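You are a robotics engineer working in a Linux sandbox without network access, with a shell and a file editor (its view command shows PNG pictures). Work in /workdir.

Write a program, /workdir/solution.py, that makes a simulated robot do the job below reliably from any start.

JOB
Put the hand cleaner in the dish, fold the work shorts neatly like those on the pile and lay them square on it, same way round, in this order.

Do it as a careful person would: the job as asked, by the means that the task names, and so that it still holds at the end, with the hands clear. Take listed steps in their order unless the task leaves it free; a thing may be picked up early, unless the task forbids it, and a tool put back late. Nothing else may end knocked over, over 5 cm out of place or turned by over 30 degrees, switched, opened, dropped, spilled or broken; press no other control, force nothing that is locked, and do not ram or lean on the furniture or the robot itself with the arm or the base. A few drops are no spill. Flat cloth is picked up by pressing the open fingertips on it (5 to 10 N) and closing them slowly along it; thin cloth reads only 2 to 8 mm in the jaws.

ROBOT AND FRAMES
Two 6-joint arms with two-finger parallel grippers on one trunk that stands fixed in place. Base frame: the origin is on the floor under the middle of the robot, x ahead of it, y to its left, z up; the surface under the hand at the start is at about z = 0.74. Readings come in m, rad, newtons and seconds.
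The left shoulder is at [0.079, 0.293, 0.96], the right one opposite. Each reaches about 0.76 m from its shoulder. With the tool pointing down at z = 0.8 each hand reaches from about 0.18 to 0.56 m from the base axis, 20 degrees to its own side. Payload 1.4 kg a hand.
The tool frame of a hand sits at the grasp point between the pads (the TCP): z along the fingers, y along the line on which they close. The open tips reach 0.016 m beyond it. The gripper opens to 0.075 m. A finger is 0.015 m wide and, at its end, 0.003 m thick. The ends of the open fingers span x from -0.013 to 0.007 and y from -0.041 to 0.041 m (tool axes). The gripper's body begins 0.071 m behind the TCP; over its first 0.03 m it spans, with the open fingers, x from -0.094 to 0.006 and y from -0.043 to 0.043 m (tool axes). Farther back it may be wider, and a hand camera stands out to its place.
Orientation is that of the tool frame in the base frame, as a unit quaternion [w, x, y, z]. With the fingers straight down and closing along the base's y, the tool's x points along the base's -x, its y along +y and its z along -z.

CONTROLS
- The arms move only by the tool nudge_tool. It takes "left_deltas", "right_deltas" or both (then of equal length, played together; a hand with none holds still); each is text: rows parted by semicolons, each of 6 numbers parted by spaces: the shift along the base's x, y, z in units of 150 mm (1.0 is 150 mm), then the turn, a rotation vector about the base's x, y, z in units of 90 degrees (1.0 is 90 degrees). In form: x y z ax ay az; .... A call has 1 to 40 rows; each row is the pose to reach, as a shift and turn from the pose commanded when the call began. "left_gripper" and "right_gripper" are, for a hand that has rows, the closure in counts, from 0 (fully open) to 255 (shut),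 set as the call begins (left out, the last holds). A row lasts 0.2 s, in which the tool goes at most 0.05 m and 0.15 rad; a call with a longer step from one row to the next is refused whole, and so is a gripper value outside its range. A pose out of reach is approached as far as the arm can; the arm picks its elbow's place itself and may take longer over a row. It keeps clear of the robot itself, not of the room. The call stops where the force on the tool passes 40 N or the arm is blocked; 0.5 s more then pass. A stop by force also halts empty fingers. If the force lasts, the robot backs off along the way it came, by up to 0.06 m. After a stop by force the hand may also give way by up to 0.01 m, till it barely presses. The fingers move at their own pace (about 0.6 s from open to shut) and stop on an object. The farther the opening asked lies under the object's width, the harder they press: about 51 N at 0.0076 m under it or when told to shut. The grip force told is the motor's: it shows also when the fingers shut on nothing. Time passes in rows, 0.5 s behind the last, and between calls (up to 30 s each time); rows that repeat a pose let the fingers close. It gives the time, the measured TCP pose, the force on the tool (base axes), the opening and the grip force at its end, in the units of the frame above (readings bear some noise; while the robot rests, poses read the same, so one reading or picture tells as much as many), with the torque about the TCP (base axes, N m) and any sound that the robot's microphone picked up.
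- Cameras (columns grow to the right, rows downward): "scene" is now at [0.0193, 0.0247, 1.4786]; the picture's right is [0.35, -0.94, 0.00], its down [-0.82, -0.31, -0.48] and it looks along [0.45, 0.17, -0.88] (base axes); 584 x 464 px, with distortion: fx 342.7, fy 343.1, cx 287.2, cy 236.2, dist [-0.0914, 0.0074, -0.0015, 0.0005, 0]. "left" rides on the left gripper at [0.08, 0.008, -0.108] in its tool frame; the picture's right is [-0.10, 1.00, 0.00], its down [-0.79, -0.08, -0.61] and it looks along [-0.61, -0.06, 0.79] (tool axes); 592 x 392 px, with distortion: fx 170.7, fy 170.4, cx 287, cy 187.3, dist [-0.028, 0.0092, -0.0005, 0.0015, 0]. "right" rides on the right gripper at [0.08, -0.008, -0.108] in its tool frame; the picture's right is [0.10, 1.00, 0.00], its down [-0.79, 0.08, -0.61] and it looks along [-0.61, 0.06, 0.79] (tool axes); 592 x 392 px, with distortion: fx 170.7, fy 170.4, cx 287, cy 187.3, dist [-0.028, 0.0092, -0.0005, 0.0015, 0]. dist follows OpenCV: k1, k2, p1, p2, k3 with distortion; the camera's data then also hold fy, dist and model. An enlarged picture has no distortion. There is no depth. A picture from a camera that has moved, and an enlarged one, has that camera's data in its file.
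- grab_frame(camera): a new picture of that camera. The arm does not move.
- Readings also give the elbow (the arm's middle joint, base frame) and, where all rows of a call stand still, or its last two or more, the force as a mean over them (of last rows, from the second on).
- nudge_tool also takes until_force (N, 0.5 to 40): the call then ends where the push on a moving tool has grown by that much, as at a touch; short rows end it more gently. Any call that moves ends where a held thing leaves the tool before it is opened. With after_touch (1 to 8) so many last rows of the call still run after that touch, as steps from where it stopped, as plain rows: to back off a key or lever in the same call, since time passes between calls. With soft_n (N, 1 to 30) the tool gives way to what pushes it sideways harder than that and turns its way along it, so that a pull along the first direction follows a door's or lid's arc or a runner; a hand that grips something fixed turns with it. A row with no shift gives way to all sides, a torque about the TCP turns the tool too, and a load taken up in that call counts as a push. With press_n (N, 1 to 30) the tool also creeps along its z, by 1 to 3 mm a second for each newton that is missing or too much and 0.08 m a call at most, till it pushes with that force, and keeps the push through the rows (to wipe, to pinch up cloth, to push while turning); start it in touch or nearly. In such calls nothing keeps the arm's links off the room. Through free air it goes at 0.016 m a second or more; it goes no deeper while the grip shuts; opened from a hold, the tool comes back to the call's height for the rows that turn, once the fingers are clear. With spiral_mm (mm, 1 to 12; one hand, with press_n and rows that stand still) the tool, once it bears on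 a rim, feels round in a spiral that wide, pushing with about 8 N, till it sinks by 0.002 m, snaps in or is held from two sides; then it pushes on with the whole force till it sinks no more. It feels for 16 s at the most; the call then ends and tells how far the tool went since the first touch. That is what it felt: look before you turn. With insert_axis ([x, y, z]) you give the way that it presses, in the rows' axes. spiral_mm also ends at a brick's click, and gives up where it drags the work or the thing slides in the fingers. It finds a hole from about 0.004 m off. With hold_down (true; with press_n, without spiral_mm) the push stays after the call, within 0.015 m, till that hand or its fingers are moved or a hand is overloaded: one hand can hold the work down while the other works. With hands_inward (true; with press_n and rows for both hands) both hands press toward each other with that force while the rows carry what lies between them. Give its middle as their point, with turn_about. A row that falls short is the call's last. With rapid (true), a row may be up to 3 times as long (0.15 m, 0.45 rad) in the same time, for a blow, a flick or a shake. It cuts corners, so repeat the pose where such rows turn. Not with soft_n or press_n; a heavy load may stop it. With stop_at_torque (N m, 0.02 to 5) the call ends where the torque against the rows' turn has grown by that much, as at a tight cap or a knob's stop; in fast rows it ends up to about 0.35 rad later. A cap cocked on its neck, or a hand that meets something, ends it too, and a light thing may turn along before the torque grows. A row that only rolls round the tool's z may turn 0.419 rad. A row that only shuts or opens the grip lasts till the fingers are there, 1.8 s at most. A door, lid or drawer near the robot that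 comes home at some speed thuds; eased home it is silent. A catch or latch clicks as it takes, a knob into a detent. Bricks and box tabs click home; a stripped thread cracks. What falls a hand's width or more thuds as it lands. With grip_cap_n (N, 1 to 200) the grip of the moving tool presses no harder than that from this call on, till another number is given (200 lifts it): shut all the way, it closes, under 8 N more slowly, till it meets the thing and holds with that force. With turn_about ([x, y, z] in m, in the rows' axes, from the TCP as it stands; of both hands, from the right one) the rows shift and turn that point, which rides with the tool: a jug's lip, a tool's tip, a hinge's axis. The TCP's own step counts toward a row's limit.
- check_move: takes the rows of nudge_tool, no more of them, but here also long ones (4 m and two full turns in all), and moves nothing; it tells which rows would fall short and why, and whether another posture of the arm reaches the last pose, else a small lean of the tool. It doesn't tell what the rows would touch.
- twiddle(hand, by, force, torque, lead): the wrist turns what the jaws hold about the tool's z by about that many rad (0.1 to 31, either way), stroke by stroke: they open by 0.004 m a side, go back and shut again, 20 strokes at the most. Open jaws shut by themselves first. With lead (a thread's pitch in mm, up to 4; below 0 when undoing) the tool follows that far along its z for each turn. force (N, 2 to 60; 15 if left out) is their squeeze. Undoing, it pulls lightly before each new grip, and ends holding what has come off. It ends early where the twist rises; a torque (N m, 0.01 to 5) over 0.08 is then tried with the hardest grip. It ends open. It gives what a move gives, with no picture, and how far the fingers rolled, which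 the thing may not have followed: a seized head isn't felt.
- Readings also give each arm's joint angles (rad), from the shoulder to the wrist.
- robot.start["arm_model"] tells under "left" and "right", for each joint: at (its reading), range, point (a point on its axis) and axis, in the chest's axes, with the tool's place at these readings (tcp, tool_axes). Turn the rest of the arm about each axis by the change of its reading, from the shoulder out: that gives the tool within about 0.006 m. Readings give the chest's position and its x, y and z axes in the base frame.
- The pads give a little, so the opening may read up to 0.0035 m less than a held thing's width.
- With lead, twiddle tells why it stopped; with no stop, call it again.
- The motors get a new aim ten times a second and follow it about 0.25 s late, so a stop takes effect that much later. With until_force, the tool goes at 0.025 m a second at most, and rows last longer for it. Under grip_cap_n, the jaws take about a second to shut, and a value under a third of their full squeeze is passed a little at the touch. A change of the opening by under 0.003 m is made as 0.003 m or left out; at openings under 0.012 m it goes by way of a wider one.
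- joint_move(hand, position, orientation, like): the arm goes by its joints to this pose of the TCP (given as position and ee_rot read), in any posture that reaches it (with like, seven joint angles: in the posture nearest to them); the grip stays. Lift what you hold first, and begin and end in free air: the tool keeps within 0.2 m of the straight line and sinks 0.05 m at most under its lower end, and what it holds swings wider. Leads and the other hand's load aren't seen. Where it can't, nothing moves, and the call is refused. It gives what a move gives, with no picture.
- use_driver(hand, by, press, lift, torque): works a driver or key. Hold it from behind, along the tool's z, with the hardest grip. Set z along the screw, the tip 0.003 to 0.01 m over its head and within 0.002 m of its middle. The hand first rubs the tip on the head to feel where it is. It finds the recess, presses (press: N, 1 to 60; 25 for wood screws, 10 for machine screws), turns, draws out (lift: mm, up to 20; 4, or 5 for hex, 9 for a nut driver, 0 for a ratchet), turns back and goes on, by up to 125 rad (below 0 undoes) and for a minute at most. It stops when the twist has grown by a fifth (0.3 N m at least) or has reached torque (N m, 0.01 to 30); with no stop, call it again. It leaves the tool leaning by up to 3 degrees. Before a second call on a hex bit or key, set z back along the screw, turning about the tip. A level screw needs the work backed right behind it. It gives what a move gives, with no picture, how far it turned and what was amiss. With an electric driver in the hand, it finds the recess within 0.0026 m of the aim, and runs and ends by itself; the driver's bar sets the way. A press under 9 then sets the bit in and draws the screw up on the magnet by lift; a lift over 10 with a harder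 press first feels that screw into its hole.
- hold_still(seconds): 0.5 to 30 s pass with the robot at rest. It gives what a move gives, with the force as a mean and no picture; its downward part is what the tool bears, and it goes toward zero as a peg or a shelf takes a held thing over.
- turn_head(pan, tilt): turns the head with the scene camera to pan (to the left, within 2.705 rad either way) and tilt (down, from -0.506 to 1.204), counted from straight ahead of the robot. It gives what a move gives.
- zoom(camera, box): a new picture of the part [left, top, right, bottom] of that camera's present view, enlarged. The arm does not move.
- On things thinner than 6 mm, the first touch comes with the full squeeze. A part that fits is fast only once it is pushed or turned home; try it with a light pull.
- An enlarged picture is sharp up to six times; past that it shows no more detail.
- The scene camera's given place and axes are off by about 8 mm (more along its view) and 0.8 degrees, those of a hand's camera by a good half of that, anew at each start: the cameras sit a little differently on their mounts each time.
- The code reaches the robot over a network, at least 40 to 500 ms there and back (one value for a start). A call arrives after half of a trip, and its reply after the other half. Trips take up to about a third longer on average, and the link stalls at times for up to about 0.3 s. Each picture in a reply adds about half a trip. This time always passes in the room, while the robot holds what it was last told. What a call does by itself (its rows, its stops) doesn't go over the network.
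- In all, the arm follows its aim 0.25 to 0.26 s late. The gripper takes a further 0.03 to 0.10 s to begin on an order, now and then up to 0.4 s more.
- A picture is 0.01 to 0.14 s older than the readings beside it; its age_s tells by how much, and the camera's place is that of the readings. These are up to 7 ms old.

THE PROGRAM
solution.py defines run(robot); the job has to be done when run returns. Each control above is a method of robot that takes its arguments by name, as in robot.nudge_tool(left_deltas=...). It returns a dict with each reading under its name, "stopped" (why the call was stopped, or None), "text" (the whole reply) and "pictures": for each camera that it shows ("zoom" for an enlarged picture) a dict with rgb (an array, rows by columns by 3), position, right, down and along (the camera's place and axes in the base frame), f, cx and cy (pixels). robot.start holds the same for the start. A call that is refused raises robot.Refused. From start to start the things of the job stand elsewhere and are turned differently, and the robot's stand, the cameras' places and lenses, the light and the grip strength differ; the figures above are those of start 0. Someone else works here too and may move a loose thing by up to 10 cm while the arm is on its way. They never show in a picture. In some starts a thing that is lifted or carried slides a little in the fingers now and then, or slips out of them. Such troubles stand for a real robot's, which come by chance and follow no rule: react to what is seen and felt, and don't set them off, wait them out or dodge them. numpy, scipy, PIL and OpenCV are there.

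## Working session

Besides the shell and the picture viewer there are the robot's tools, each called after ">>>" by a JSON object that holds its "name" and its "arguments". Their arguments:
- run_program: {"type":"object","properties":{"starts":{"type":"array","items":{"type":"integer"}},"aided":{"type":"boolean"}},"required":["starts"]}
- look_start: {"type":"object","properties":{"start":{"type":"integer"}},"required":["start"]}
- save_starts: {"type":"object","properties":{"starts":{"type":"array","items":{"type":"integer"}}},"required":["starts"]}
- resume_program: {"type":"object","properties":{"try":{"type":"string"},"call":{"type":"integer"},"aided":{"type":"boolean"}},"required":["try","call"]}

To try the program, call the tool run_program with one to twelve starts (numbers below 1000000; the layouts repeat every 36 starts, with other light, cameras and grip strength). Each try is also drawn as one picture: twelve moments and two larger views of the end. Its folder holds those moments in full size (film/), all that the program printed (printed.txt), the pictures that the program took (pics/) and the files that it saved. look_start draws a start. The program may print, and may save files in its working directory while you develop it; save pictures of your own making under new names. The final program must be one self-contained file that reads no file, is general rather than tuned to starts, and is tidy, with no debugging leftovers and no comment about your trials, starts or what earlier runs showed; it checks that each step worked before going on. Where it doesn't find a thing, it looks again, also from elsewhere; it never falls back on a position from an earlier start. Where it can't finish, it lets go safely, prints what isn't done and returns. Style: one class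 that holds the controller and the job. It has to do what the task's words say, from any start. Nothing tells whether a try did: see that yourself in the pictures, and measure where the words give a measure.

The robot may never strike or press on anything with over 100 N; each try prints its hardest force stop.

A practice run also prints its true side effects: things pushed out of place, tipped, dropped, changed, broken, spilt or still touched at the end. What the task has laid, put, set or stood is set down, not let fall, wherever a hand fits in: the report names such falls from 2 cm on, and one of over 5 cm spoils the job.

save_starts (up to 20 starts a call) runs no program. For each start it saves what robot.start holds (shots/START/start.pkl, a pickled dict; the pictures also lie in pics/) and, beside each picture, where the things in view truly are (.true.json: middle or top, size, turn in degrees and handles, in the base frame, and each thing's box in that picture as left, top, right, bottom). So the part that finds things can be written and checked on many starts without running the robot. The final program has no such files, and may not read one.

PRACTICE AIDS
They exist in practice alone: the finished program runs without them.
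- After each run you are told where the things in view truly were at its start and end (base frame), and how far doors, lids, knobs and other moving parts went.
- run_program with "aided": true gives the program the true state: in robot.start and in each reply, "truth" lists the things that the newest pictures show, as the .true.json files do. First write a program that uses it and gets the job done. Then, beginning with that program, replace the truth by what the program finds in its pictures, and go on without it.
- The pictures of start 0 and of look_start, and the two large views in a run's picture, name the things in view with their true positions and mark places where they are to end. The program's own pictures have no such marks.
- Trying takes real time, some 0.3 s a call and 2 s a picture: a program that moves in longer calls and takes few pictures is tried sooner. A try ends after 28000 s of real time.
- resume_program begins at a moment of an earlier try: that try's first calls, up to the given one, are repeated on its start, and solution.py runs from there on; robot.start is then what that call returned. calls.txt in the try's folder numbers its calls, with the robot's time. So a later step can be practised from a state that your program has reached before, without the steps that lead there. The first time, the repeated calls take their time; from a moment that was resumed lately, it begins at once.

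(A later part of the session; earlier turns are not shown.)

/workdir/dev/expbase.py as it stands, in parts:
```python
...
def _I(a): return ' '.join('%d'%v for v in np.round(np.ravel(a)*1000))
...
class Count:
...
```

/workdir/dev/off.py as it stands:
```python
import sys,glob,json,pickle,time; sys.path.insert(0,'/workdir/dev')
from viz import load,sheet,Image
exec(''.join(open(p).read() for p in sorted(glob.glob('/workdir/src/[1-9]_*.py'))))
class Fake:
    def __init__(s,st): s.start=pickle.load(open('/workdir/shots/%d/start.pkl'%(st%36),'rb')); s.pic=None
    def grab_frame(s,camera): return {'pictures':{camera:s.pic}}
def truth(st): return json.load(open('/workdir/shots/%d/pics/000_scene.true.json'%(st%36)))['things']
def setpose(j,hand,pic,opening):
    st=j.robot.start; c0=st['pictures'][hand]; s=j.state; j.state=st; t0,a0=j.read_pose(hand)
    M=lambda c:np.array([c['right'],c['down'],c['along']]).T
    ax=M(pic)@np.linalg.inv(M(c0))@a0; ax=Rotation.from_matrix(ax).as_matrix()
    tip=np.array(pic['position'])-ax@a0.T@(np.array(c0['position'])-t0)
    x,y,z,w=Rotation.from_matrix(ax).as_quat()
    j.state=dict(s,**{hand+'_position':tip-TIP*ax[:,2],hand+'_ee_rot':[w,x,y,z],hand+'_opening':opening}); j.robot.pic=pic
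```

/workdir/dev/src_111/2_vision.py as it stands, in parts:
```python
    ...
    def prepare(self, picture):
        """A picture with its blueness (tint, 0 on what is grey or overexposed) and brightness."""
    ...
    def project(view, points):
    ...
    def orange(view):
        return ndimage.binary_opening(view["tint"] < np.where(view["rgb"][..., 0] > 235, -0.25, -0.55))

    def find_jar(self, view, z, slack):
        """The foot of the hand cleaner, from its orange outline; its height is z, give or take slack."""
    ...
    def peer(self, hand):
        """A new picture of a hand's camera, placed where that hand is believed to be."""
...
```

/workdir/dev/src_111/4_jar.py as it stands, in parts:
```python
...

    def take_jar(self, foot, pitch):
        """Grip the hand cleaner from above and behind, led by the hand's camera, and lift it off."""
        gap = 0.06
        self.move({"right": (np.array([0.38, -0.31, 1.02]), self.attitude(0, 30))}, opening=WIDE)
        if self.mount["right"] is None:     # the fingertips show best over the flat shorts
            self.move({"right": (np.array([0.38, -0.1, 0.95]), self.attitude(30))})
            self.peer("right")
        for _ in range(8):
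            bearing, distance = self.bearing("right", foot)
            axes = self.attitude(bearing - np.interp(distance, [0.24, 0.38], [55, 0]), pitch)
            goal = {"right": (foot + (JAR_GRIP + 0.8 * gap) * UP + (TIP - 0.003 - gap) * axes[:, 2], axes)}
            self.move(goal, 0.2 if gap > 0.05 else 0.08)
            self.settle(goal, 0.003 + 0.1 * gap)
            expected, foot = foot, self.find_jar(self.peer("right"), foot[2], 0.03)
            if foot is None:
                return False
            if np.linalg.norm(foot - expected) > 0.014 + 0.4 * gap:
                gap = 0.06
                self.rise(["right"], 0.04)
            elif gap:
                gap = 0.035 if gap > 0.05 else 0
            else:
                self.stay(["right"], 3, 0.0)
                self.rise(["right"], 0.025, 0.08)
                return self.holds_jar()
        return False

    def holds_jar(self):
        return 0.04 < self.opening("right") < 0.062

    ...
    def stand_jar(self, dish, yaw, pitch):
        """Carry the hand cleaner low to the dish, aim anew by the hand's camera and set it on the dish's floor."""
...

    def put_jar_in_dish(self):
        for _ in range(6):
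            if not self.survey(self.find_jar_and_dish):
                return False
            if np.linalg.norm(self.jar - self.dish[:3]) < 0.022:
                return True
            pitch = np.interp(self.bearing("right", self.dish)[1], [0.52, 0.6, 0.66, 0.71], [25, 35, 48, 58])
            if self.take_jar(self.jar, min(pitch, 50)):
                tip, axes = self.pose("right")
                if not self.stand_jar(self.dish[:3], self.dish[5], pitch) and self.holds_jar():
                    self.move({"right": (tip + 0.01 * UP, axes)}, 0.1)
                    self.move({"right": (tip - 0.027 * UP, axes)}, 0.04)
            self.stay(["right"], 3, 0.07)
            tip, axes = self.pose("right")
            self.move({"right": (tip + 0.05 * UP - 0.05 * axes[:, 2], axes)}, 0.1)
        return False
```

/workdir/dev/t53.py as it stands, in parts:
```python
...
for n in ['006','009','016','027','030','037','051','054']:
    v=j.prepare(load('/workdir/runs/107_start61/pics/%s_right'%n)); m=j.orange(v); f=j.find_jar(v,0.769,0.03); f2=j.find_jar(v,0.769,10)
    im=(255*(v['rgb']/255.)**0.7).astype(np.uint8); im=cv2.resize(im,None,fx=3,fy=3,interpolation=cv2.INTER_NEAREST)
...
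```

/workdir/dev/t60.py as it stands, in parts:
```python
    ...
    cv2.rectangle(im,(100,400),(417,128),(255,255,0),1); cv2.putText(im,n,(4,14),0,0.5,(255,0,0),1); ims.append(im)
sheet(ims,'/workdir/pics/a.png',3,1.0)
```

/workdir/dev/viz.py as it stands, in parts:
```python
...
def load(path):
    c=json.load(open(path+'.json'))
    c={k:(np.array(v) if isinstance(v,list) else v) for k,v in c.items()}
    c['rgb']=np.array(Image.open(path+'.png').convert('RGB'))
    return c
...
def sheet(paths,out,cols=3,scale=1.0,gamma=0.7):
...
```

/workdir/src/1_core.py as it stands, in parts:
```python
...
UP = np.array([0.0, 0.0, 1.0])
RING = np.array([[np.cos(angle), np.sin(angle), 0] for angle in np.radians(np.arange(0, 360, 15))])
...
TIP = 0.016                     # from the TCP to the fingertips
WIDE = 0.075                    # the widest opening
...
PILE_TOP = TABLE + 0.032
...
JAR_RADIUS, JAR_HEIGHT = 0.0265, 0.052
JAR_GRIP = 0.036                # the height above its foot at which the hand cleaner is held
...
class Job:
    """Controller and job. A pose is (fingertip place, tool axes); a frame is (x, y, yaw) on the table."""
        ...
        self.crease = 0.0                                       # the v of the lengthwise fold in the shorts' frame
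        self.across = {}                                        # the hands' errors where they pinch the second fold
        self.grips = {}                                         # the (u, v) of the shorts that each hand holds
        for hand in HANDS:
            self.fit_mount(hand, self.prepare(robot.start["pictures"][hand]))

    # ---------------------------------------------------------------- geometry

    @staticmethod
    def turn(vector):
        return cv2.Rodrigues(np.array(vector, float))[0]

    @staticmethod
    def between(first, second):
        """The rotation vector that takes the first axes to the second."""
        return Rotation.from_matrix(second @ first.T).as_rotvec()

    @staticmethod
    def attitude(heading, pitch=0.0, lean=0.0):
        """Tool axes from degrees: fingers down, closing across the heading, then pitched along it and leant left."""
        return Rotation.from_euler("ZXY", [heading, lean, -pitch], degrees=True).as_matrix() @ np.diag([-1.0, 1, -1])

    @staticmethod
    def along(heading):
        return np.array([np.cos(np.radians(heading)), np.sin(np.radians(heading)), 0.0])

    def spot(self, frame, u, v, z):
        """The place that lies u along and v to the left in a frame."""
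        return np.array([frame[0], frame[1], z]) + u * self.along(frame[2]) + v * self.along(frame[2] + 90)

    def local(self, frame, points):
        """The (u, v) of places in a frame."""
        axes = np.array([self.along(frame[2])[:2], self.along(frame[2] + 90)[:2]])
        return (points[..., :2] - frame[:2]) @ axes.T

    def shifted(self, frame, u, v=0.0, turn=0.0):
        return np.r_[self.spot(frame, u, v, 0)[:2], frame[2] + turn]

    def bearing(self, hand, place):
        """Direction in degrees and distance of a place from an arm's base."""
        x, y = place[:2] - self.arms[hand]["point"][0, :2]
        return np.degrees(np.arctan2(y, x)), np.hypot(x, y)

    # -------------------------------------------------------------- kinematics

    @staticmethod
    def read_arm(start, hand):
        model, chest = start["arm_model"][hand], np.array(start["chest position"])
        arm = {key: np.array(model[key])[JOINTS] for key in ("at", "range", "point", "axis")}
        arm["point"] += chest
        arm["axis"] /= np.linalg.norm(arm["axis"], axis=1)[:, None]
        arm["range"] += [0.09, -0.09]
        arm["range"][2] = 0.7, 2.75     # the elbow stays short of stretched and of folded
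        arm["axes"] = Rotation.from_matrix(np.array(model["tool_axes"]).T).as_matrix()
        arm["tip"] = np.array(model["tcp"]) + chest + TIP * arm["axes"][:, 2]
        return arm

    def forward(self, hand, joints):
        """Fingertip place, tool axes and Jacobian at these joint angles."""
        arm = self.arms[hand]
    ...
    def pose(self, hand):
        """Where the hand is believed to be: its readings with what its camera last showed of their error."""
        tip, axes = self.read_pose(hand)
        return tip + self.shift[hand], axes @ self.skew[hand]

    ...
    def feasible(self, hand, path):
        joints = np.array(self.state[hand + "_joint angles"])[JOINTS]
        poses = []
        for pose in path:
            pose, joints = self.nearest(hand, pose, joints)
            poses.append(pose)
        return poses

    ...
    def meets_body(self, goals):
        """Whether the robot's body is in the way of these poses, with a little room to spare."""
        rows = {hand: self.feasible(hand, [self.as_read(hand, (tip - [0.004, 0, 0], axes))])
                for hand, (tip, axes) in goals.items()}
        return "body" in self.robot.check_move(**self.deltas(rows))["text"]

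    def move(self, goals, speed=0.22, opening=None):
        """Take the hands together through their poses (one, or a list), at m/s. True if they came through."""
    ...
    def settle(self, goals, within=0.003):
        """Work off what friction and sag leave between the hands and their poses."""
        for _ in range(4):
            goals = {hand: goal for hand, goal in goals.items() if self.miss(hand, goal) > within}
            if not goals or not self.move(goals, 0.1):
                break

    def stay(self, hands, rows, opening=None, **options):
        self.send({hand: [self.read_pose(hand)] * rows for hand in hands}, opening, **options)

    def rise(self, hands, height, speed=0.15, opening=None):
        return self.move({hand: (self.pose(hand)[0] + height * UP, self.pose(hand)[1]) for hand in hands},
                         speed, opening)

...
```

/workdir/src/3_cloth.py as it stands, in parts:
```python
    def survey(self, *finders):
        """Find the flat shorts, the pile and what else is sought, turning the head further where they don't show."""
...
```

```bash
cd /workdir; python - <<'E'
p='src/4_jar.py'; s=open(p).read()
a=s.index('    def take_jar'); b=s.index('    def holds_jar')
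s=s[:a]+'''    @staticmethod
    def jar_grip(foot, axes, gap=0.0):
        """The right hand's pose at the hand cleaner, or at a gap behind and above it."""
        return {"right": (foot + (JAR_GRIP + 0.8 * gap) * UP + (TIP - 0.003 - gap) * axes[:, 2], axes)}

    def jar_attitude(self, foot, pitch):
        """Tool axes, at this pitch if possible, in which the right hand gets at the hand cleaner past the body."""
        bearing, distance = self.bearing("right", foot)
        least = np.interp(distance, [0.24, 0.38], [55, 0])
        choices = [self.attitude(bearing + side * (least + more), tilt)
                   for tilt in (pitch, pitch / 2, 0) for more in (0, 20, 40) for side in (-1, 1)]
        for axes in choices:
            goal = self.jar_grip(foot - [0.01, 0, 0], axes)
            reached = self.feasible("right", [goal["right"]])[0][1]
            if np.linalg.norm(self.between(reached, axes)) < 0.1 and not self.meets_body(goal):
                return axes
        return choices[-1]

    def take_jar(self, foot, pitch):
        """Grip the hand cleaner from above and behind, led by the hand's camera, and lift it off."""
        self.move({"right": (np.array([0.38, -0.31, 1.02]), self.attitude(0, 30))}, opening=WIDE)
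        if self.mount["right"] is None:     # the fingertips show best over the flat shorts
            self.move({"right": (np.array([0.38, -0.1, 0.95]), self.attitude(30))})
            self.peer("right")
        gap, axes = 0.06, self.jar_attitude(foot, pitch)
        for _ in range(8):
            goal = self.jar_grip(foot, axes, gap)
            self.move(goal, 0.2 if gap > 0.05 else 0.08)
            self.settle(goal, 0.003 + 0.1 * gap)
            expected, foot = foot, self.find_jar(self.peer("right"), foot[2], 0.03)
            if foot is None:
                return False
            if np.linalg.norm(foot - expected) > 0.014 + 0.4 * gap:
                self.rise(["right"], 0.1 - gap)
                gap, axes = 0.06, self.jar_attitude(foot, pitch)
            elif gap:
                gap = 0.035 if gap > 0.05 else 0
            else:
                self.stay(["right"], 3, 0.0)
                self.rise(["right"], 0.025, 0.08)
                return self.holds_jar()
        return False

'''+s[b:]
a=s.index('    def put_jar_in_dish')
s=s[:a]+'''    def put_jar_in_dish(self):
        """Take the hand cleaner to the dish; where that fails, stand it down again within easy reach and go on."""
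        for _ in range(6):
            if not self.survey(self.find_jar_and_dish):
                return False
            if np.linalg.norm(self.jar - self.dish[:3]) < 0.022:
                return True
            pitch = np.interp(self.bearing("right", self.dish)[1], [0.52, 0.6, 0.66, 0.71], [25, 35, 48, 58])
            if self.take_jar(self.jar, min(pitch, 50)):
                tip, axes = self.pose("right")
                upright = np.degrees(np.arccos(-axes[2, 2])) > pitch - 14
                if not (upright and self.stand_jar(self.dish[:3], self.dish[5], pitch)) and self.holds_jar():
                    tip[0] = max(tip[0], 0.33)
                    self.move({"right": (tip + 0.01 * UP, axes)}, 0.1)
                    self.move({"right": (tip - 0.027 * UP, axes)}, 0.04)
            self.stay(["right"], 3, 0.07)
            tip, axes = self.pose("right")
            self.move({"right": (tip + 0.05 * UP - 0.05 * axes[:, 2], axes)}, 0.1)
        return False

'''
open(p,'w').write(s)
E
tail -5 src/4_jar.py; head -3 src/5_run.py
cat > dev/e33.py <<'E'

class E(Dev):
    """first carry the jar to a given awkward place, then do the jar step"""
    def save(s,n): pass
    def jar_attitude(s,foot,pitch):
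        a=Job.jar_attitude(s,foot,pitch); e=Rotation.from_matrix(a@np.diag([-1.,1,-1])).as_euler('ZXY',degrees=True); print(' at',_I(foot),'h%.0f p%.0f'%(e[0],-e[2]),end=';'); return a
    def take_jar(s,*a):
        r=Job.take_jar(s,*a); print(' took',r,s.robot.n,end=';'); return r
    def plant(s,u,v):
        s.survey(s.find_jar_and_dish); goal=s.spot(s.pile,u,v,PILE_TOP); ax=s.attitude(80 if goal[1]>-0.3 else -80,5)
        s.jar_attitude=lambda *a: ax
        s.take_jar(s.jar,5); del s.jar_attitude
        t,_=s.pose('right'); t[:2]=goal[:2]; s.move({'right':(t+0.01*UP,ax)},0.1); s.settle({'right':(t+0.01*UP,ax)}); s.move({'right':(t-0.027*UP,ax)},0.04); s.stay(['right'],3,0.07); s.rise(['right'],0.1); print('planted',_I(goal))
    def go(s,st):
        if st: s.plant(*st)
        print(s.put_jar_in_dish())
PLACES={20:(0.04,-0.2),5:(0.04,-0.06),32:(0.05,-0.13),7:(0.045,-0.07),29:(0.06,-0.22),34:(0.04,-0.04),21:(0.07,-0.1)}
def run(robot):
    s=E(Count(robot)); s.go(PLACES.get(s.layout))
E
dev/build.sh e33
```

```text
            self.stay(["right"], 3, 0.07)
            tip, axes = self.pose("right")
            self.move({"right": (tip + 0.05 * UP - 0.05 * axes[:, 2], axes)}, 0.1)
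        return False


    # --------------------------------------------------------------------- job

built
```

>>> {"name": "run_program", "arguments": {"starts": [73,61,20,5,32,7,29,34,21], "aided": true}}

```text
start 73: the program ran to its end; ended at 220 s after 180 calls; force stops 0; side effects: none; picture: runs/118_start73/film.png
truly, at the start (base frame, m): hand cleaner middle [0.359, -0.243, 0.798], turned -92.0 degrees; dish top [0.721, -0.102, 0.744], turned -60.0 degrees; blue work shorts middle [0.468, 0.29, 0.743], its own corners (two of the hem, then the upper outer ends) [[0.214, 0.594, 0.746], [0.247, -0.039, 0.746], [0.72, 0.104, 0.747], [0.699, 0.497, 0.751]], the middle of its top edge [0.71, 0.303, 0.742], 100% lying open; folded blue shorts middle [0.362, -0.287, 0.764], turned -90.0 degrees; folded blue shorts middle [0.342, -0.288, 0.748], turned -93.0 degrees
truly, at the end (base frame, m): hand cleaner middle [0.304, -0.248, 0.798], turned -89.0 degrees; dish top [0.721, -0.102, 0.744], turned -60.0 degrees; blue work shorts middle [0.468, 0.29, 0.743], its own corners (two of the hem, then the upper outer ends) [[0.214, 0.594, 0.746], [0.247, -0.039, 0.746], [0.72, 0.104, 0.747], [0.699, 0.497, 0.751]], the middle of its top edge [0.71, 0.303, 0.742], 100% lying open; folded blue shorts middle [0.362, -0.287, 0.764], turned -90.0 degrees; folded blue shorts middle [0.342, -0.288, 0.748], turned -93.0 degrees
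 at 361 -251 772 h-20 p50; at 307 -240 775 h63 p50; at 320 -204 782 h61 p50; at 349 -185 749 h-5 p50; at 308 -238 778 h63 p50; took False 33; at 305 -257 772 h62 p50; took False 48; at 305 -256 772 h62 p50; at 318 -204 785 h62 p50; at 350 -191 751 h-7 p50; at 308 -238 777 h63 p50; at 352 -169 743 h1 p50; at 307 -238 778 h63 p50; took False 85; at 305 -256 772 h62 p50; took False 102; at 305 -256 772 h62 p50; at 320 -203 785 h61 p50; at 350 -188 749 h-6 p50; at 307 -238 778 h63 p50; at 316 -210 782 h62 p50; took False 139; at 305 -257 772 h62 p50; at 322 -190 790 h60 p50; at 351 -195 753 h-8 p50; at 307 -238 777 h63 p50; at 313 -224 779 h62 p50; took False 178;layout 1 jar False;False

start 61: the program ran to its end; ended at 40 s after 32 calls; force stops 0; side effects: none; picture: runs/118_start61/film.png
truly, at the start (base frame, m): hand cleaner middle [0.41, -0.282, 0.798], turned -88.0 degrees; dish top [0.719, -0.133, 0.744], turned -68.0 degrees; blue work shorts middle [0.518, 0.19, 0.743], its own corners (two of the hem, then the upper outer ends) [[0.264, 0.494, 0.746], [0.297, -0.139, 0.746], [0.77, 0.004, 0.747], [0.749, 0.396, 0.751]], the middle of its top edge [0.76, 0.202, 0.742], 100% lying open; folded blue shorts middle [0.416, -0.326, 0.764], turned -86.0 degrees; folded blue shorts middle [0.397, -0.327, 0.748], turned -89.0 degrees
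truly, at the end (base frame, m): hand cleaner middle [0.713, -0.131, 0.77], turned -68.0 degrees; dish top [0.719, -0.133, 0.744], turned -68.0 degrees; blue work shorts middle [0.518, 0.19, 0.743], its own corners (two of the hem, then the upper outer ends) [[0.264, 0.494, 0.746], [0.297, -0.139, 0.746], [0.77, 0.004, 0.747], [0.749, 0.396, 0.751]], the middle of its top edge [0.76, 0.202, 0.742], 100% lying open; folded blue shorts middle [0.416, -0.326, 0.764], turned -86.0 degrees
 at 419 -282 772 h-5 p50; took True 17;layout 25 jar True;True

start 20: the program ran to its end; ended at 315 s after 386 calls; force stops 0; side effects: none; picture: runs/118_start20/film.png
truly, at the start (base frame, m): hand cleaner middle [0.306, -0.284, 0.798], turned -89.0 degrees; dish top [0.612, -0.126, 0.744], turned -100.0 degrees; blue work shorts middle [0.418, 0.24, 0.743], its own corners (two of the hem, then the upper outer ends) [[0.164, 0.544, 0.746], [0.197, -0.089, 0.746], [0.67, 0.054, 0.747], [0.649, 0.447, 0.751]], the middle of its top edge [0.66, 0.252, 0.742], 100% lying open; folded blue shorts middle [0.311, -0.328, 0.764], turned -88.0 degrees; folded blue shorts middle [0.291, -0.331, 0.748], turned -91.0 degrees; dish middle [0.612, -0.126, 0.75], turned -100.0 degrees
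truly, at the end (base frame, m): hand cleaner middle [0.209, -0.403, 0.798], turned -101.0 degrees; dish top [0.612, -0.126, 0.744], turned -100.0 degrees; blue work shorts middle [0.418, 0.24, 0.743], its own corners (two of the hem, then the upper outer ends) [[0.164, 0.544, 0.746], [0.197, -0.089, 0.746], [0.67, 0.054, 0.747], [0.649, 0.447, 0.751]], the middle of its top edge [0.66, 0.252, 0.742], 100% lying open; folded blue shorts middle [0.311, -0.328, 0.764], turned -88.0 degrees; folded blue shorts middle [0.291, -0.331, 0.748], turned -91.0 degrees
 took True 12; !15 rB; !16 rB; !17 rB; !18 rB; !19 rB;planted 207 -378 772
 at 204 -415 772 h17 p-0; at 204 -380 754 h66 p-0; !61 rB; !62 rB; !64 rB; !65 rB; !66 rB; !67 rB; !68 rB; !69 rB; !70 rB; !71 rB; !72 rB; !73 rB; !74 rB; !75 rB; took False 78; at 204 -414 772 h17 p-0; at 206 -380 752 h66 p-0; !120 rB; !121 rB; !123 rB; !124 rB; !125 rB; !126 rB; !127 rB; !128 rB; !129 rB; !130 rB; !131 rB; !132 rB; !133 rB; !134 rB; took False 137; at 205 -415 772 h17 p-0; at 205 -379 754 h66 p-0; !179 rB; !180 rB; !182 rB; !183 rB; !184 rB; !185 rB; !186 rB; !187 rB; !188 rB; !189 rB; !190 rB; !191 rB; !192 rB; !193 rB; took False 196; at 204 -414 772 h17 p-0; at 205 -379 753 h66 p-0; !238 rB; !239 rB; !241 rB; !242 rB; !243 rB; !244 rB; !245 rB; !246 rB; !247 rB; !248 rB; !249 rB; !250 rB; !251 rB; !252 rB; took False 255; at 204 -414 772 h17 p-0; at 294 -376 734 h-71 p32; at 196 -402 777 h58 p-0; !306 rB; !307 rB; !308 rB; !309 rB; !311 rB; !312 rB; !313 rB; !314 rB; !315 rB; !316 rB; !317 rB; !318 rB; !319 rB; !320 rB; !321 rB; !322 rB; took False 325; at 204 -414 772 h17 p-0; at 205 -379 752 h66 p-0; !367 rB; !368 rB; !370 rB; !371 rB; !372 rB; !373 rB; !374 rB; !375 rB; !376 rB; !377 rB; !378 rB; !379 rB; !380 rB; !381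 rB; took False 384;layout 20 jar False;False

start 5: the program ran to its end; ended at 70 s after 62 calls; force stops 0; side effects: none; picture: runs/118_start5/film.png
truly, at the start (base frame, m): hand cleaner middle [0.306, -0.27, 0.798], turned -90.0 degrees; dish top [0.568, -0.177, 0.744], turned -89.0 degrees; blue work shorts middle [0.46, 0.252, 0.743], its own corners (two of the hem, then the upper outer ends) [[0.182, 0.534, 0.747], [0.267, -0.095, 0.746], [0.726, 0.088, 0.747], [0.673, 0.477, 0.751]], the middle of its top edge [0.7, 0.284, 0.742], 100% lying open; folded blue shorts middle [0.31, -0.314, 0.764], turned -89.0 degrees; folded blue shorts middle [0.29, -0.317, 0.748], turned -92.0 degrees; dish middle [0.568, -0.177, 0.75], turned -89.0 degrees
truly, at the end (base frame, m): hand cleaner middle [0.564, -0.176, 0.77], turned -36.0 degrees; dish top [0.568, -0.177, 0.744], turned -89.0 degrees; blue work shorts middle [0.46, 0.252, 0.743], its own corners (two of the hem, then the upper outer ends) [[0.182, 0.534, 0.747], [0.267, -0.095, 0.746], [0.726, 0.088, 0.747], [0.673, 0.477, 0.751]], the middle of its top edge [0.7, 0.284, 0.742], 100% lying open
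 took False 29;planted 219 -210 772
 at 315 -264 772 h-40 p27; took True 48;layout 5 jar True;True

start 32: the program ran to its end; ended at 88 s after 74 calls; force stops 0; side effects: none; picture: runs/118_start32/film.png
truly, at the start (base frame, m): hand cleaner middle [0.308, -0.231, 0.798], turned -90.0 degrees; dish top [0.552, -0.072, 0.744], turned -53.0 degrees; blue work shorts middle [0.418, 0.29, 0.743], its own corners (two of the hem, then the upper outer ends) [[0.164, 0.594, 0.746], [0.197, -0.039, 0.746], [0.67, 0.104, 0.747], [0.649, 0.497, 0.751]], the middle of its top edge [0.66, 0.302, 0.742], 100% lying open; folded blue shorts middle [0.312, -0.275, 0.764], turned -89.0 degrees; folded blue shorts middle [0.293, -0.278, 0.748], turned -92.0 degrees; dish middle [0.552, -0.072, 0.75], turned -53.0 degrees
truly, at the end (base frame, m): hand cleaner middle [0.553, -0.073, 0.77], turned -36.0 degrees; dish top [0.552, -0.072, 0.744], turned -53.0 degrees; blue work shorts middle [0.418, 0.29, 0.743], its own corners (two of the hem, then the upper outer ends) [[0.164, 0.594, 0.746], [0.197, -0.039, 0.746], [0.67, 0.104, 0.747], [0.649, 0.497, 0.751]], the middle of its top edge [0.66, 0.302, 0.742], 100% lying open
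 took True 12;planted 222 -244 772
 at 220 -244 772 h-36 p-0; took True 44; at 333 -246 772 h-29 p28; took True 61;layout 32 jar True;True

start 7: the program ran to its end; ended at 213 s after 252 calls; force stops 0; side effects: none; picture: runs/118_start7/film.png
truly, at the start (base frame, m): hand cleaner middle [0.321, -0.297, 0.798], turned -94.0 degrees; dish top [0.625, -0.252, 0.744], turned -127.0 degrees; blue work shorts middle [0.418, 0.19, 0.743], its own corners (two of the hem, then the upper outer ends) [[0.164, 0.494, 0.746], [0.197, -0.139, 0.746], [0.67, 0.004, 0.747], [0.649, 0.397, 0.751]], the middle of its top edge [0.66, 0.202, 0.742], 100% lying open; folded blue shorts middle [0.322, -0.341, 0.764], turned -93.0 degrees; folded blue shorts middle [0.302, -0.339, 0.748], turned -95.0 degrees; dish middle [0.625, -0.252, 0.75], turned -127.0 degrees
truly, at the end (base frame, m): hand cleaner middle [0.628, -0.254, 0.77], turned -70.0 degrees; dish top [0.625, -0.252, 0.744], turned -127.0 degrees; blue work shorts middle [0.418, 0.19, 0.743], its own corners (two of the hem, then the upper outer ends) [[0.164, 0.494, 0.746], [0.197, -0.139, 0.746], [0.67, 0.004, 0.747], [0.649, 0.397, 0.751]], the middle of its top edge [0.66, 0.202, 0.742], 100% lying open; dish middle [0.625, -0.252, 0.75], turned -127.0 degrees; folded blue shorts middle [0.322, -0.341, 0.764], turned -93.0 degrees; folded blue shorts middle [0.302, -0.339, 0.748], turned -95.0 degrees
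 took True 15;planted 247 -246 772
 at 262 -239 772 h72 p33; at 268 -177 734 h85 p33; at 236 -238 757 h115 p33; at 220 -213 730 h124 p-0; at 244 -264 766 h66 p33; at 241 -214 758 h80 p33; took False 77; at 261 -238 772 h72 p33; at 425 53 718 h44 p33; took False 96; at 259 -238 772 h72 p33; at 267 -168 732 h85 p33; took False 113; at 259 -238 772 h72 p33; at 264 -172 733 h87 p33; at 234 -237 756 h115 p33; at 220 -213 734 h123 p-0; at 241 -263 765 h86 p33; at 233 -212 760 h102 p33; took False 173; at 259 -238 772 h72 p33; at 267 -169 732 h85 p33; at 232 -238 757 h115 p-0; !214 rB; !215 rB; !216 rB; !217 rB; !218 rB; !219 rB; !220 rB; took True 223; at 353 -242 772 h-21 p33; took True 241;layout 7 jar False;False

start 29: the program ran to its end; ended at 76 s after 55 calls; force stops 0; side effects: none; picture: runs/118_start29/film.png
truly, at the start (base frame, m): hand cleaner middle [0.314, -0.305, 0.798], turned -86.0 degrees; dish top [0.666, -0.213, 0.744], turned -82.0 degrees; blue work shorts middle [0.418, 0.19, 0.743], its own corners (two of the hem, then the upper outer ends) [[0.164, 0.494, 0.746], [0.197, -0.139, 0.746], [0.67, 0.004, 0.747], [0.649, 0.397, 0.751]], the middle of its top edge [0.66, 0.202, 0.742], 100% lying open; folded blue shorts middle [0.321, -0.348, 0.764], turned -84.0 degrees; folded blue shorts middle [0.303, -0.349, 0.748], turned -87.0 degrees; dish middle [0.666, -0.213, 0.75], turned -82.0 degrees
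truly, at the end (base frame, m): hand cleaner middle [0.664, -0.218, 0.77], turned 27.0 degrees; dish top [0.666, -0.213, 0.744], turned -82.0 degrees; blue work shorts middle [0.418, 0.19, 0.743], its own corners (two of the hem, then the upper outer ends) [[0.164, 0.494, 0.746], [0.197, -0.139, 0.746], [0.67, 0.004, 0.747], [0.649, 0.397, 0.751]], the middle of its top edge [0.66, 0.202, 0.742], 100% lying open
 took True 18;planted 236 -416 772
 at 232 -426 772 h-111 p37; took True 38;layout 29 jar True;True

start 34: the program ran to its end; ended at 83 s after 59 calls; force stops 0; side effects: none; picture: runs/118_start34/film.png
truly, at the start (base frame, m): hand cleaner middle [0.321, -0.247, 0.798], turned -91.0 degrees; dish top [0.647, -0.164, 0.744], turned -91.0 degrees; blue work shorts middle [0.443, 0.31, 0.743], its own corners (two of the hem, then the upper outer ends) [[0.159, 0.586, 0.747], [0.258, -0.041, 0.746], [0.713, 0.151, 0.747], [0.651, 0.539, 0.751]], the middle of its top edge [0.682, 0.347, 0.742], 100% lying open; folded blue shorts middle [0.324, -0.291, 0.764], turned -90.0 degrees; folded blue shorts middle [0.305, -0.293, 0.748], turned -93.0 degrees
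truly, at the end (base frame, m): hand cleaner middle [0.643, -0.166, 0.77], turned -51.0 degrees; dish top [0.647, -0.164, 0.744], turned -91.0 degrees; blue work shorts middle [0.443, 0.31, 0.743], its own corners (two of the hem, then the upper outer ends) [[0.159, 0.586, 0.747], [0.258, -0.041, 0.746], [0.713, 0.151, 0.747], [0.651, 0.539, 0.751]], the middle of its top edge [0.682, 0.347, 0.742], 100% lying open
 took False 26;planted 238 -174 772
 at 358 -326 772 h-37 p39; took True 44;layout 34 jar True;True

start 21: the program ran to its end; ended at 71 s after 44 calls; force stops 0; side effects: none; picture: runs/118_start21/film.png
truly, at the start (base frame, m): hand cleaner middle [0.312, -0.282, 0.798], turned -88.0 degrees; dish top [0.544, -0.154, 0.744], turned -107.0 degrees; blue work shorts middle [0.418, 0.19, 0.743], its own corners (two of the hem, then the upper outer ends) [[0.164, 0.494, 0.746], [0.197, -0.139, 0.746], [0.67, 0.004, 0.747], [0.649, 0.397, 0.751]], the middle of its top edge [0.66, 0.202, 0.742], 100% lying open; folded blue shorts middle [0.318, -0.326, 0.764], turned -87.0 degrees; folded blue shorts middle [0.299, -0.328, 0.748], turned -90.0 degrees; dish middle [0.544, -0.154, 0.75], turned -107.0 degrees
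truly, at the end (base frame, m): hand cleaner middle [0.545, -0.151, 0.77], turned -18.0 degrees; dish top [0.544, -0.154, 0.744], turned -107.0 degrees; blue work shorts middle [0.418, 0.19, 0.743], its own corners (two of the hem, then the upper outer ends) [[0.164, 0.494, 0.746], [0.197, -0.139, 0.746], [0.67, 0.004, 0.747], [0.649, 0.397, 0.751]], the middle of its top edge [0.66, 0.202, 0.742], 100% lying open; folded blue shorts middle [0.318, -0.326, 0.764], turned -87.0 degrees; folded blue shorts middle [0.299, -0.328, 0.748], turned -90.0 degrees
 took True 12;planted 255 -272 772
 at 267 -292 772 h-53 p25; took True 32;layout 21 jar True;True
```

```bash
cd /workdir/dev; cat > t62.py <<'E'
from off import *
ims=[]
for run,sel in eval(sys.argv[1]):
    j=Job(Fake(int(run.split('start')[1])))
    for p in eval('sorted(glob.glob("/workdir/runs/%s/pics/*_right.png"))[%s]'%(run,sel)):
        v=j.prepare(load(p[:-4])); m=j.orange(v); f=j.find_jar(v,0.772,0.03)
        im=(255*(v['rgb']/255.)**0.7).astype(np.uint8)
        cs,_=cv2.findContours(m.astype(np.uint8),cv2.RETR_LIST,cv2.CHAIN_APPROX_NONE); cv2.drawContours(im,cs,-1,(0,255,0),1)
        if f is not None:
          for q in j.project(v,f+np.r_[JAR_RADIUS*RING,JAR_RADIUS*RING+JAR_HEIGHT*UP]): cv2.circle(im,(int(q[0]),int(q[1])),1,(255,0,0),-1)
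        im=im[:330,100:480].copy(); cv2.putText(im,'%s %s cam %s'%(run[-2:],p[-13:-10],np.round(v['position']*1000).astype(int)),(4,300),0,0.5,(255,255,0),1); cv2.putText(im,'%s h%d'%(None if f is None else np.round(f*1000).astype(int),np.degrees(np.arctan2(v['along'][1],v['along'][0]))),(4,320),0,0.5,(255,255,0),1); ims.append(im)
sheet(ims,'/workdir/pics/a.png',4,1.0)
E
python t62.py "[('118_start73','1:9'),('118_start7','5:9'),('118_start20','4:8')]"
```

```text
(no output)
```

View /workdir/pics/a.png

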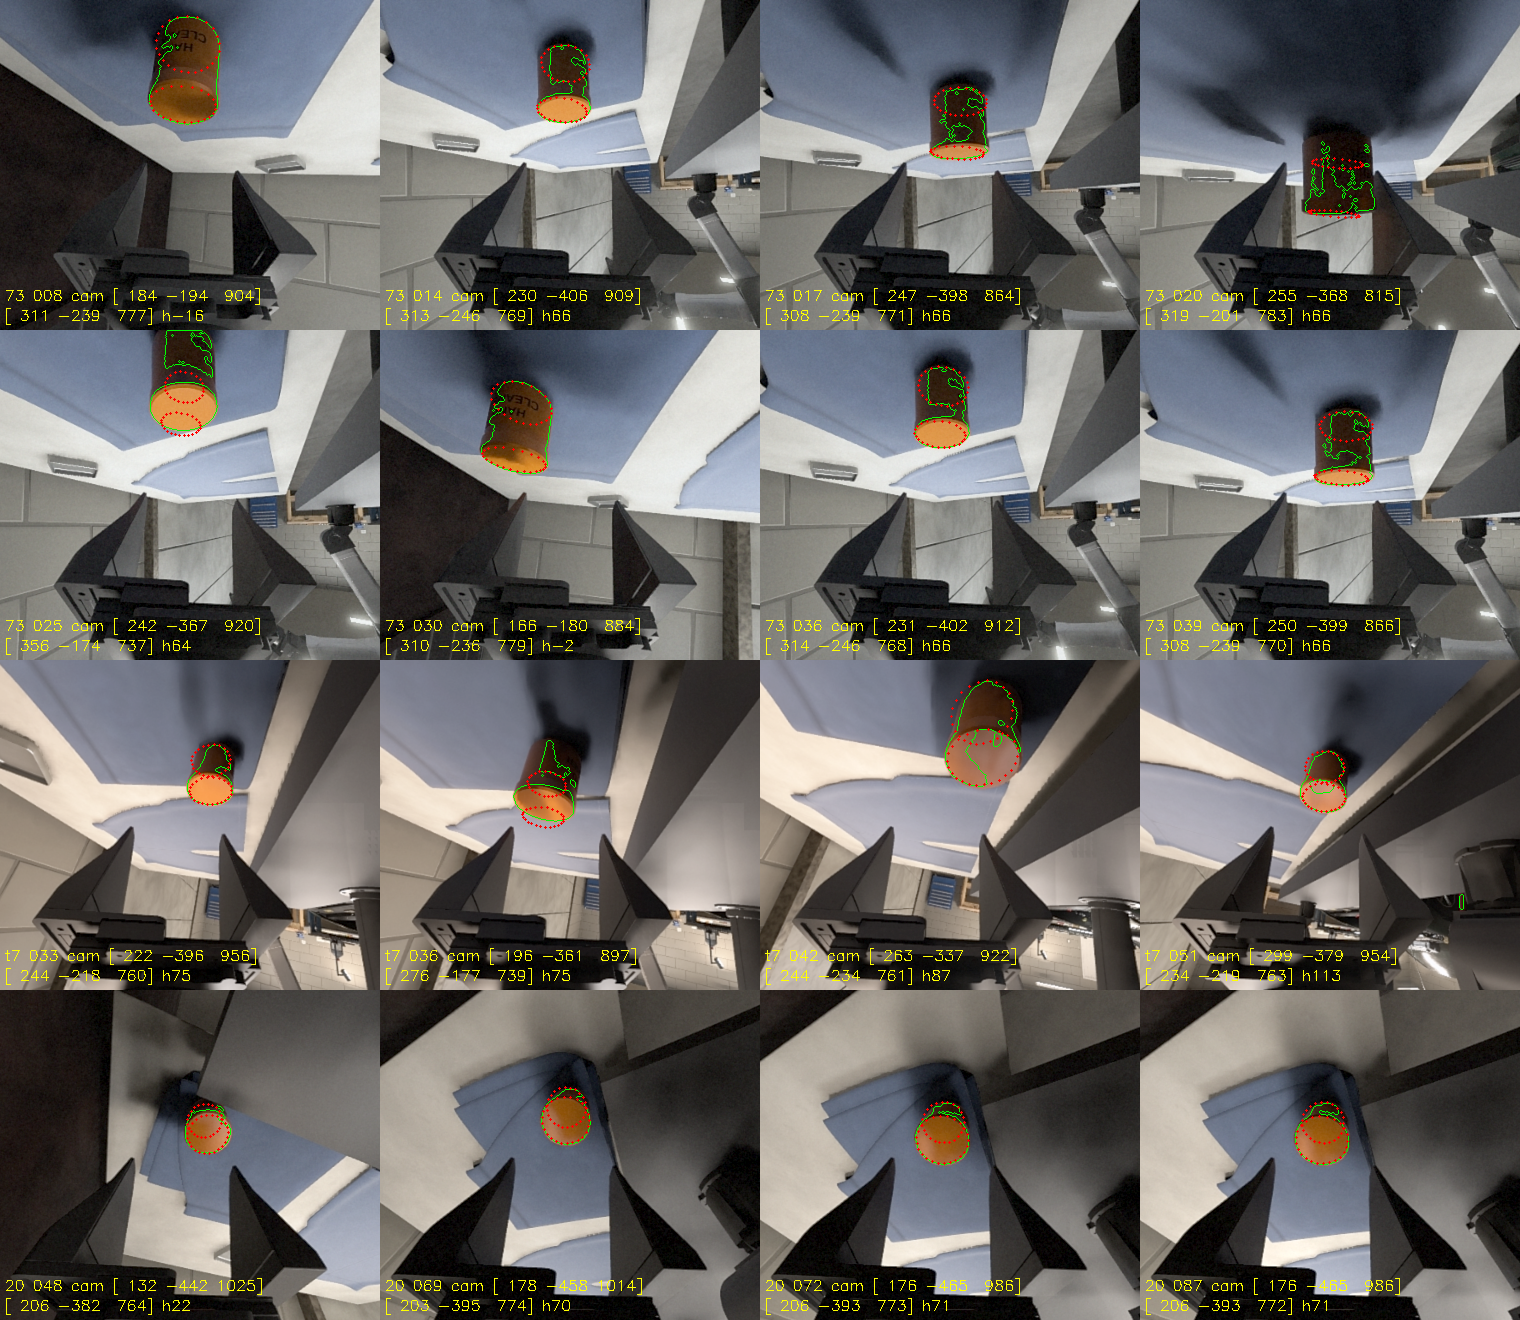

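```bash
cd /workdir/dev; cat > t63.py <<'E'
from off import *
ims=[]
L=[('118_start73','020'),('118_start73','025'),('118_start73','030'),('118_start7','036'),('118_start7','042'),('107_start61','037'),('107_start63','012'),('107_start58','012'),('107_start58','016'),('107_start64','012'),('107_start66','014'),('107_start49','011')]
for run,n in L:
    j=Job(Fake(int(run.split('start')[1]))); v=j.prepare(load('/workdir/runs/%s/pics/%s_right'%(run,n)))
    t=v['tint']; im=np.zeros(t.shape+(3,),np.uint8)
    for th,c in ((0.1,(60,60,60)),(-0.1,(0,0,200)),(-0.2,(0,160,0)),(-0.3,(220,220,0)),(-0.4,(255,128,0)),(-0.55,(255,0,0))): im[t<th]=c
    im=im[:280,130:440].copy(); cv2.putText(im,run[-2:]+' '+n,(4,14),0,0.5,(255,255,255),1); ims.append(im)
sheet(ims,'/workdir/pics/a.png',4,1.2)
E
python t63.py
```

```text
(no output)
```

View /workdir/pics/a.png

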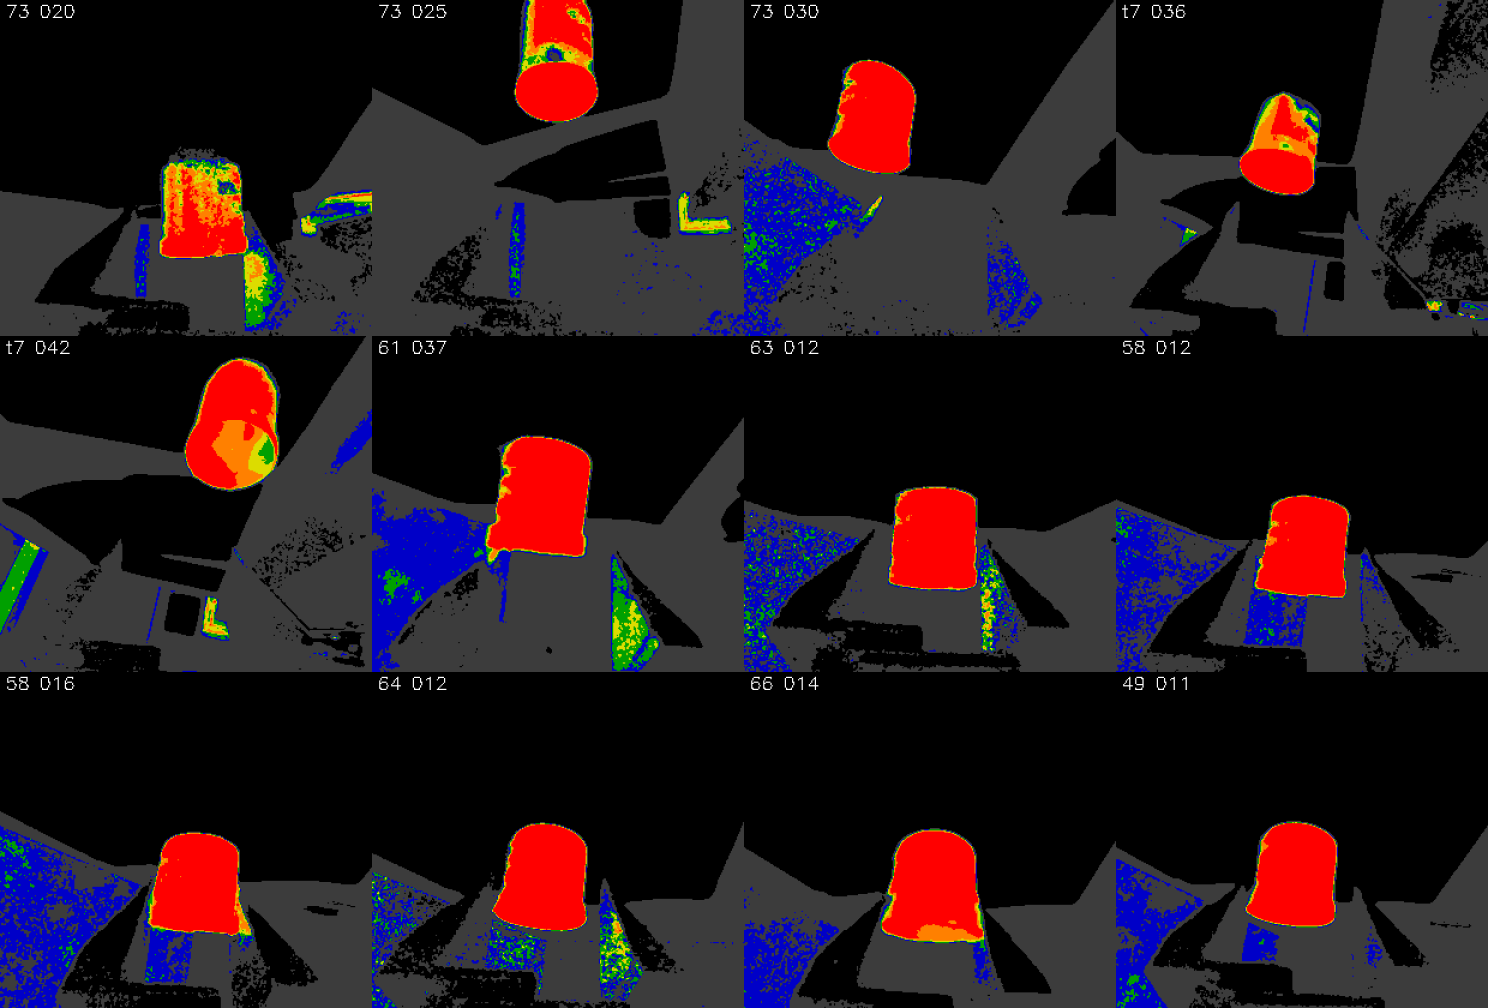

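```bash
cd /workdir; ls; ls src dev; wc -l src/*.py; cat dev/build.sh
```

```text
__pycache__
dev
pics
runs
shots
solution.py
src
start0
dev:
base.py
build.sh
c1.py
cal.pkl
count
dishset.pkl
dishset.py
e1.py
e10.py
e11.py
e12.py
e13.py
e14.py
e15.py
e16.py
e17.py
e18.py
e19.py
e2.py
e20.py
e21.py
e22.py
e23.py
e24.py
e25.py
e26.py
e27.py
e28.py
e29.py
e3.py
e30.py
e31.py
e32.py
e33.py
e4.py
e5.py
e6.py
e7.py
e8.py
e9.py
expbase.py
f1.py
k2.py
k3.py
k4.py
k5.py
k6.py
k7.py
kin.py
last.py
off.py
p0.py
p1.py
p2.py
p3.py
p4.py
p5.py
p6.py
res.py
s.py
show.py
src_030
src_057
src_068
src_106
src_111
sv.py
t1.py
t10.py
t11.py
t12.py
t13.py
t14.py
t15.py
t16.py
t17.py
t2.py
t3.py
t4.py
t43.py
t44.py
t45.py
t46.py
t47.py
t48.py
t49.py
t5.py
t50.py
t51.py
t52.py
t53.py
t54.py
t55.py
t56.py
t57.py
t58.py
t59.py
t6.py
t60.py
t61.py
t62.py
t63.py
t7.py
t8.py
t9.py
v1.py
v2.py
v3.py
v4.py
v5.py
viz.py
z.py
zs.py

src:
1_core.py
2_vision.py
3_cloth.py
4_jar.py
5_run.py
9_main.py
  254 src/1_core.py
  293 src/2_vision.py
  343 src/3_cloth.py
  124 src/4_jar.py
   31 src/5_run.py
    4 src/9_main.py
 1049 total
#!/bin/bash
cd /workdir; cat src/[1-8]_*.py dev/expbase.py dev/$1.py > solution.py; python -m py_compile solution.py && echo built
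```

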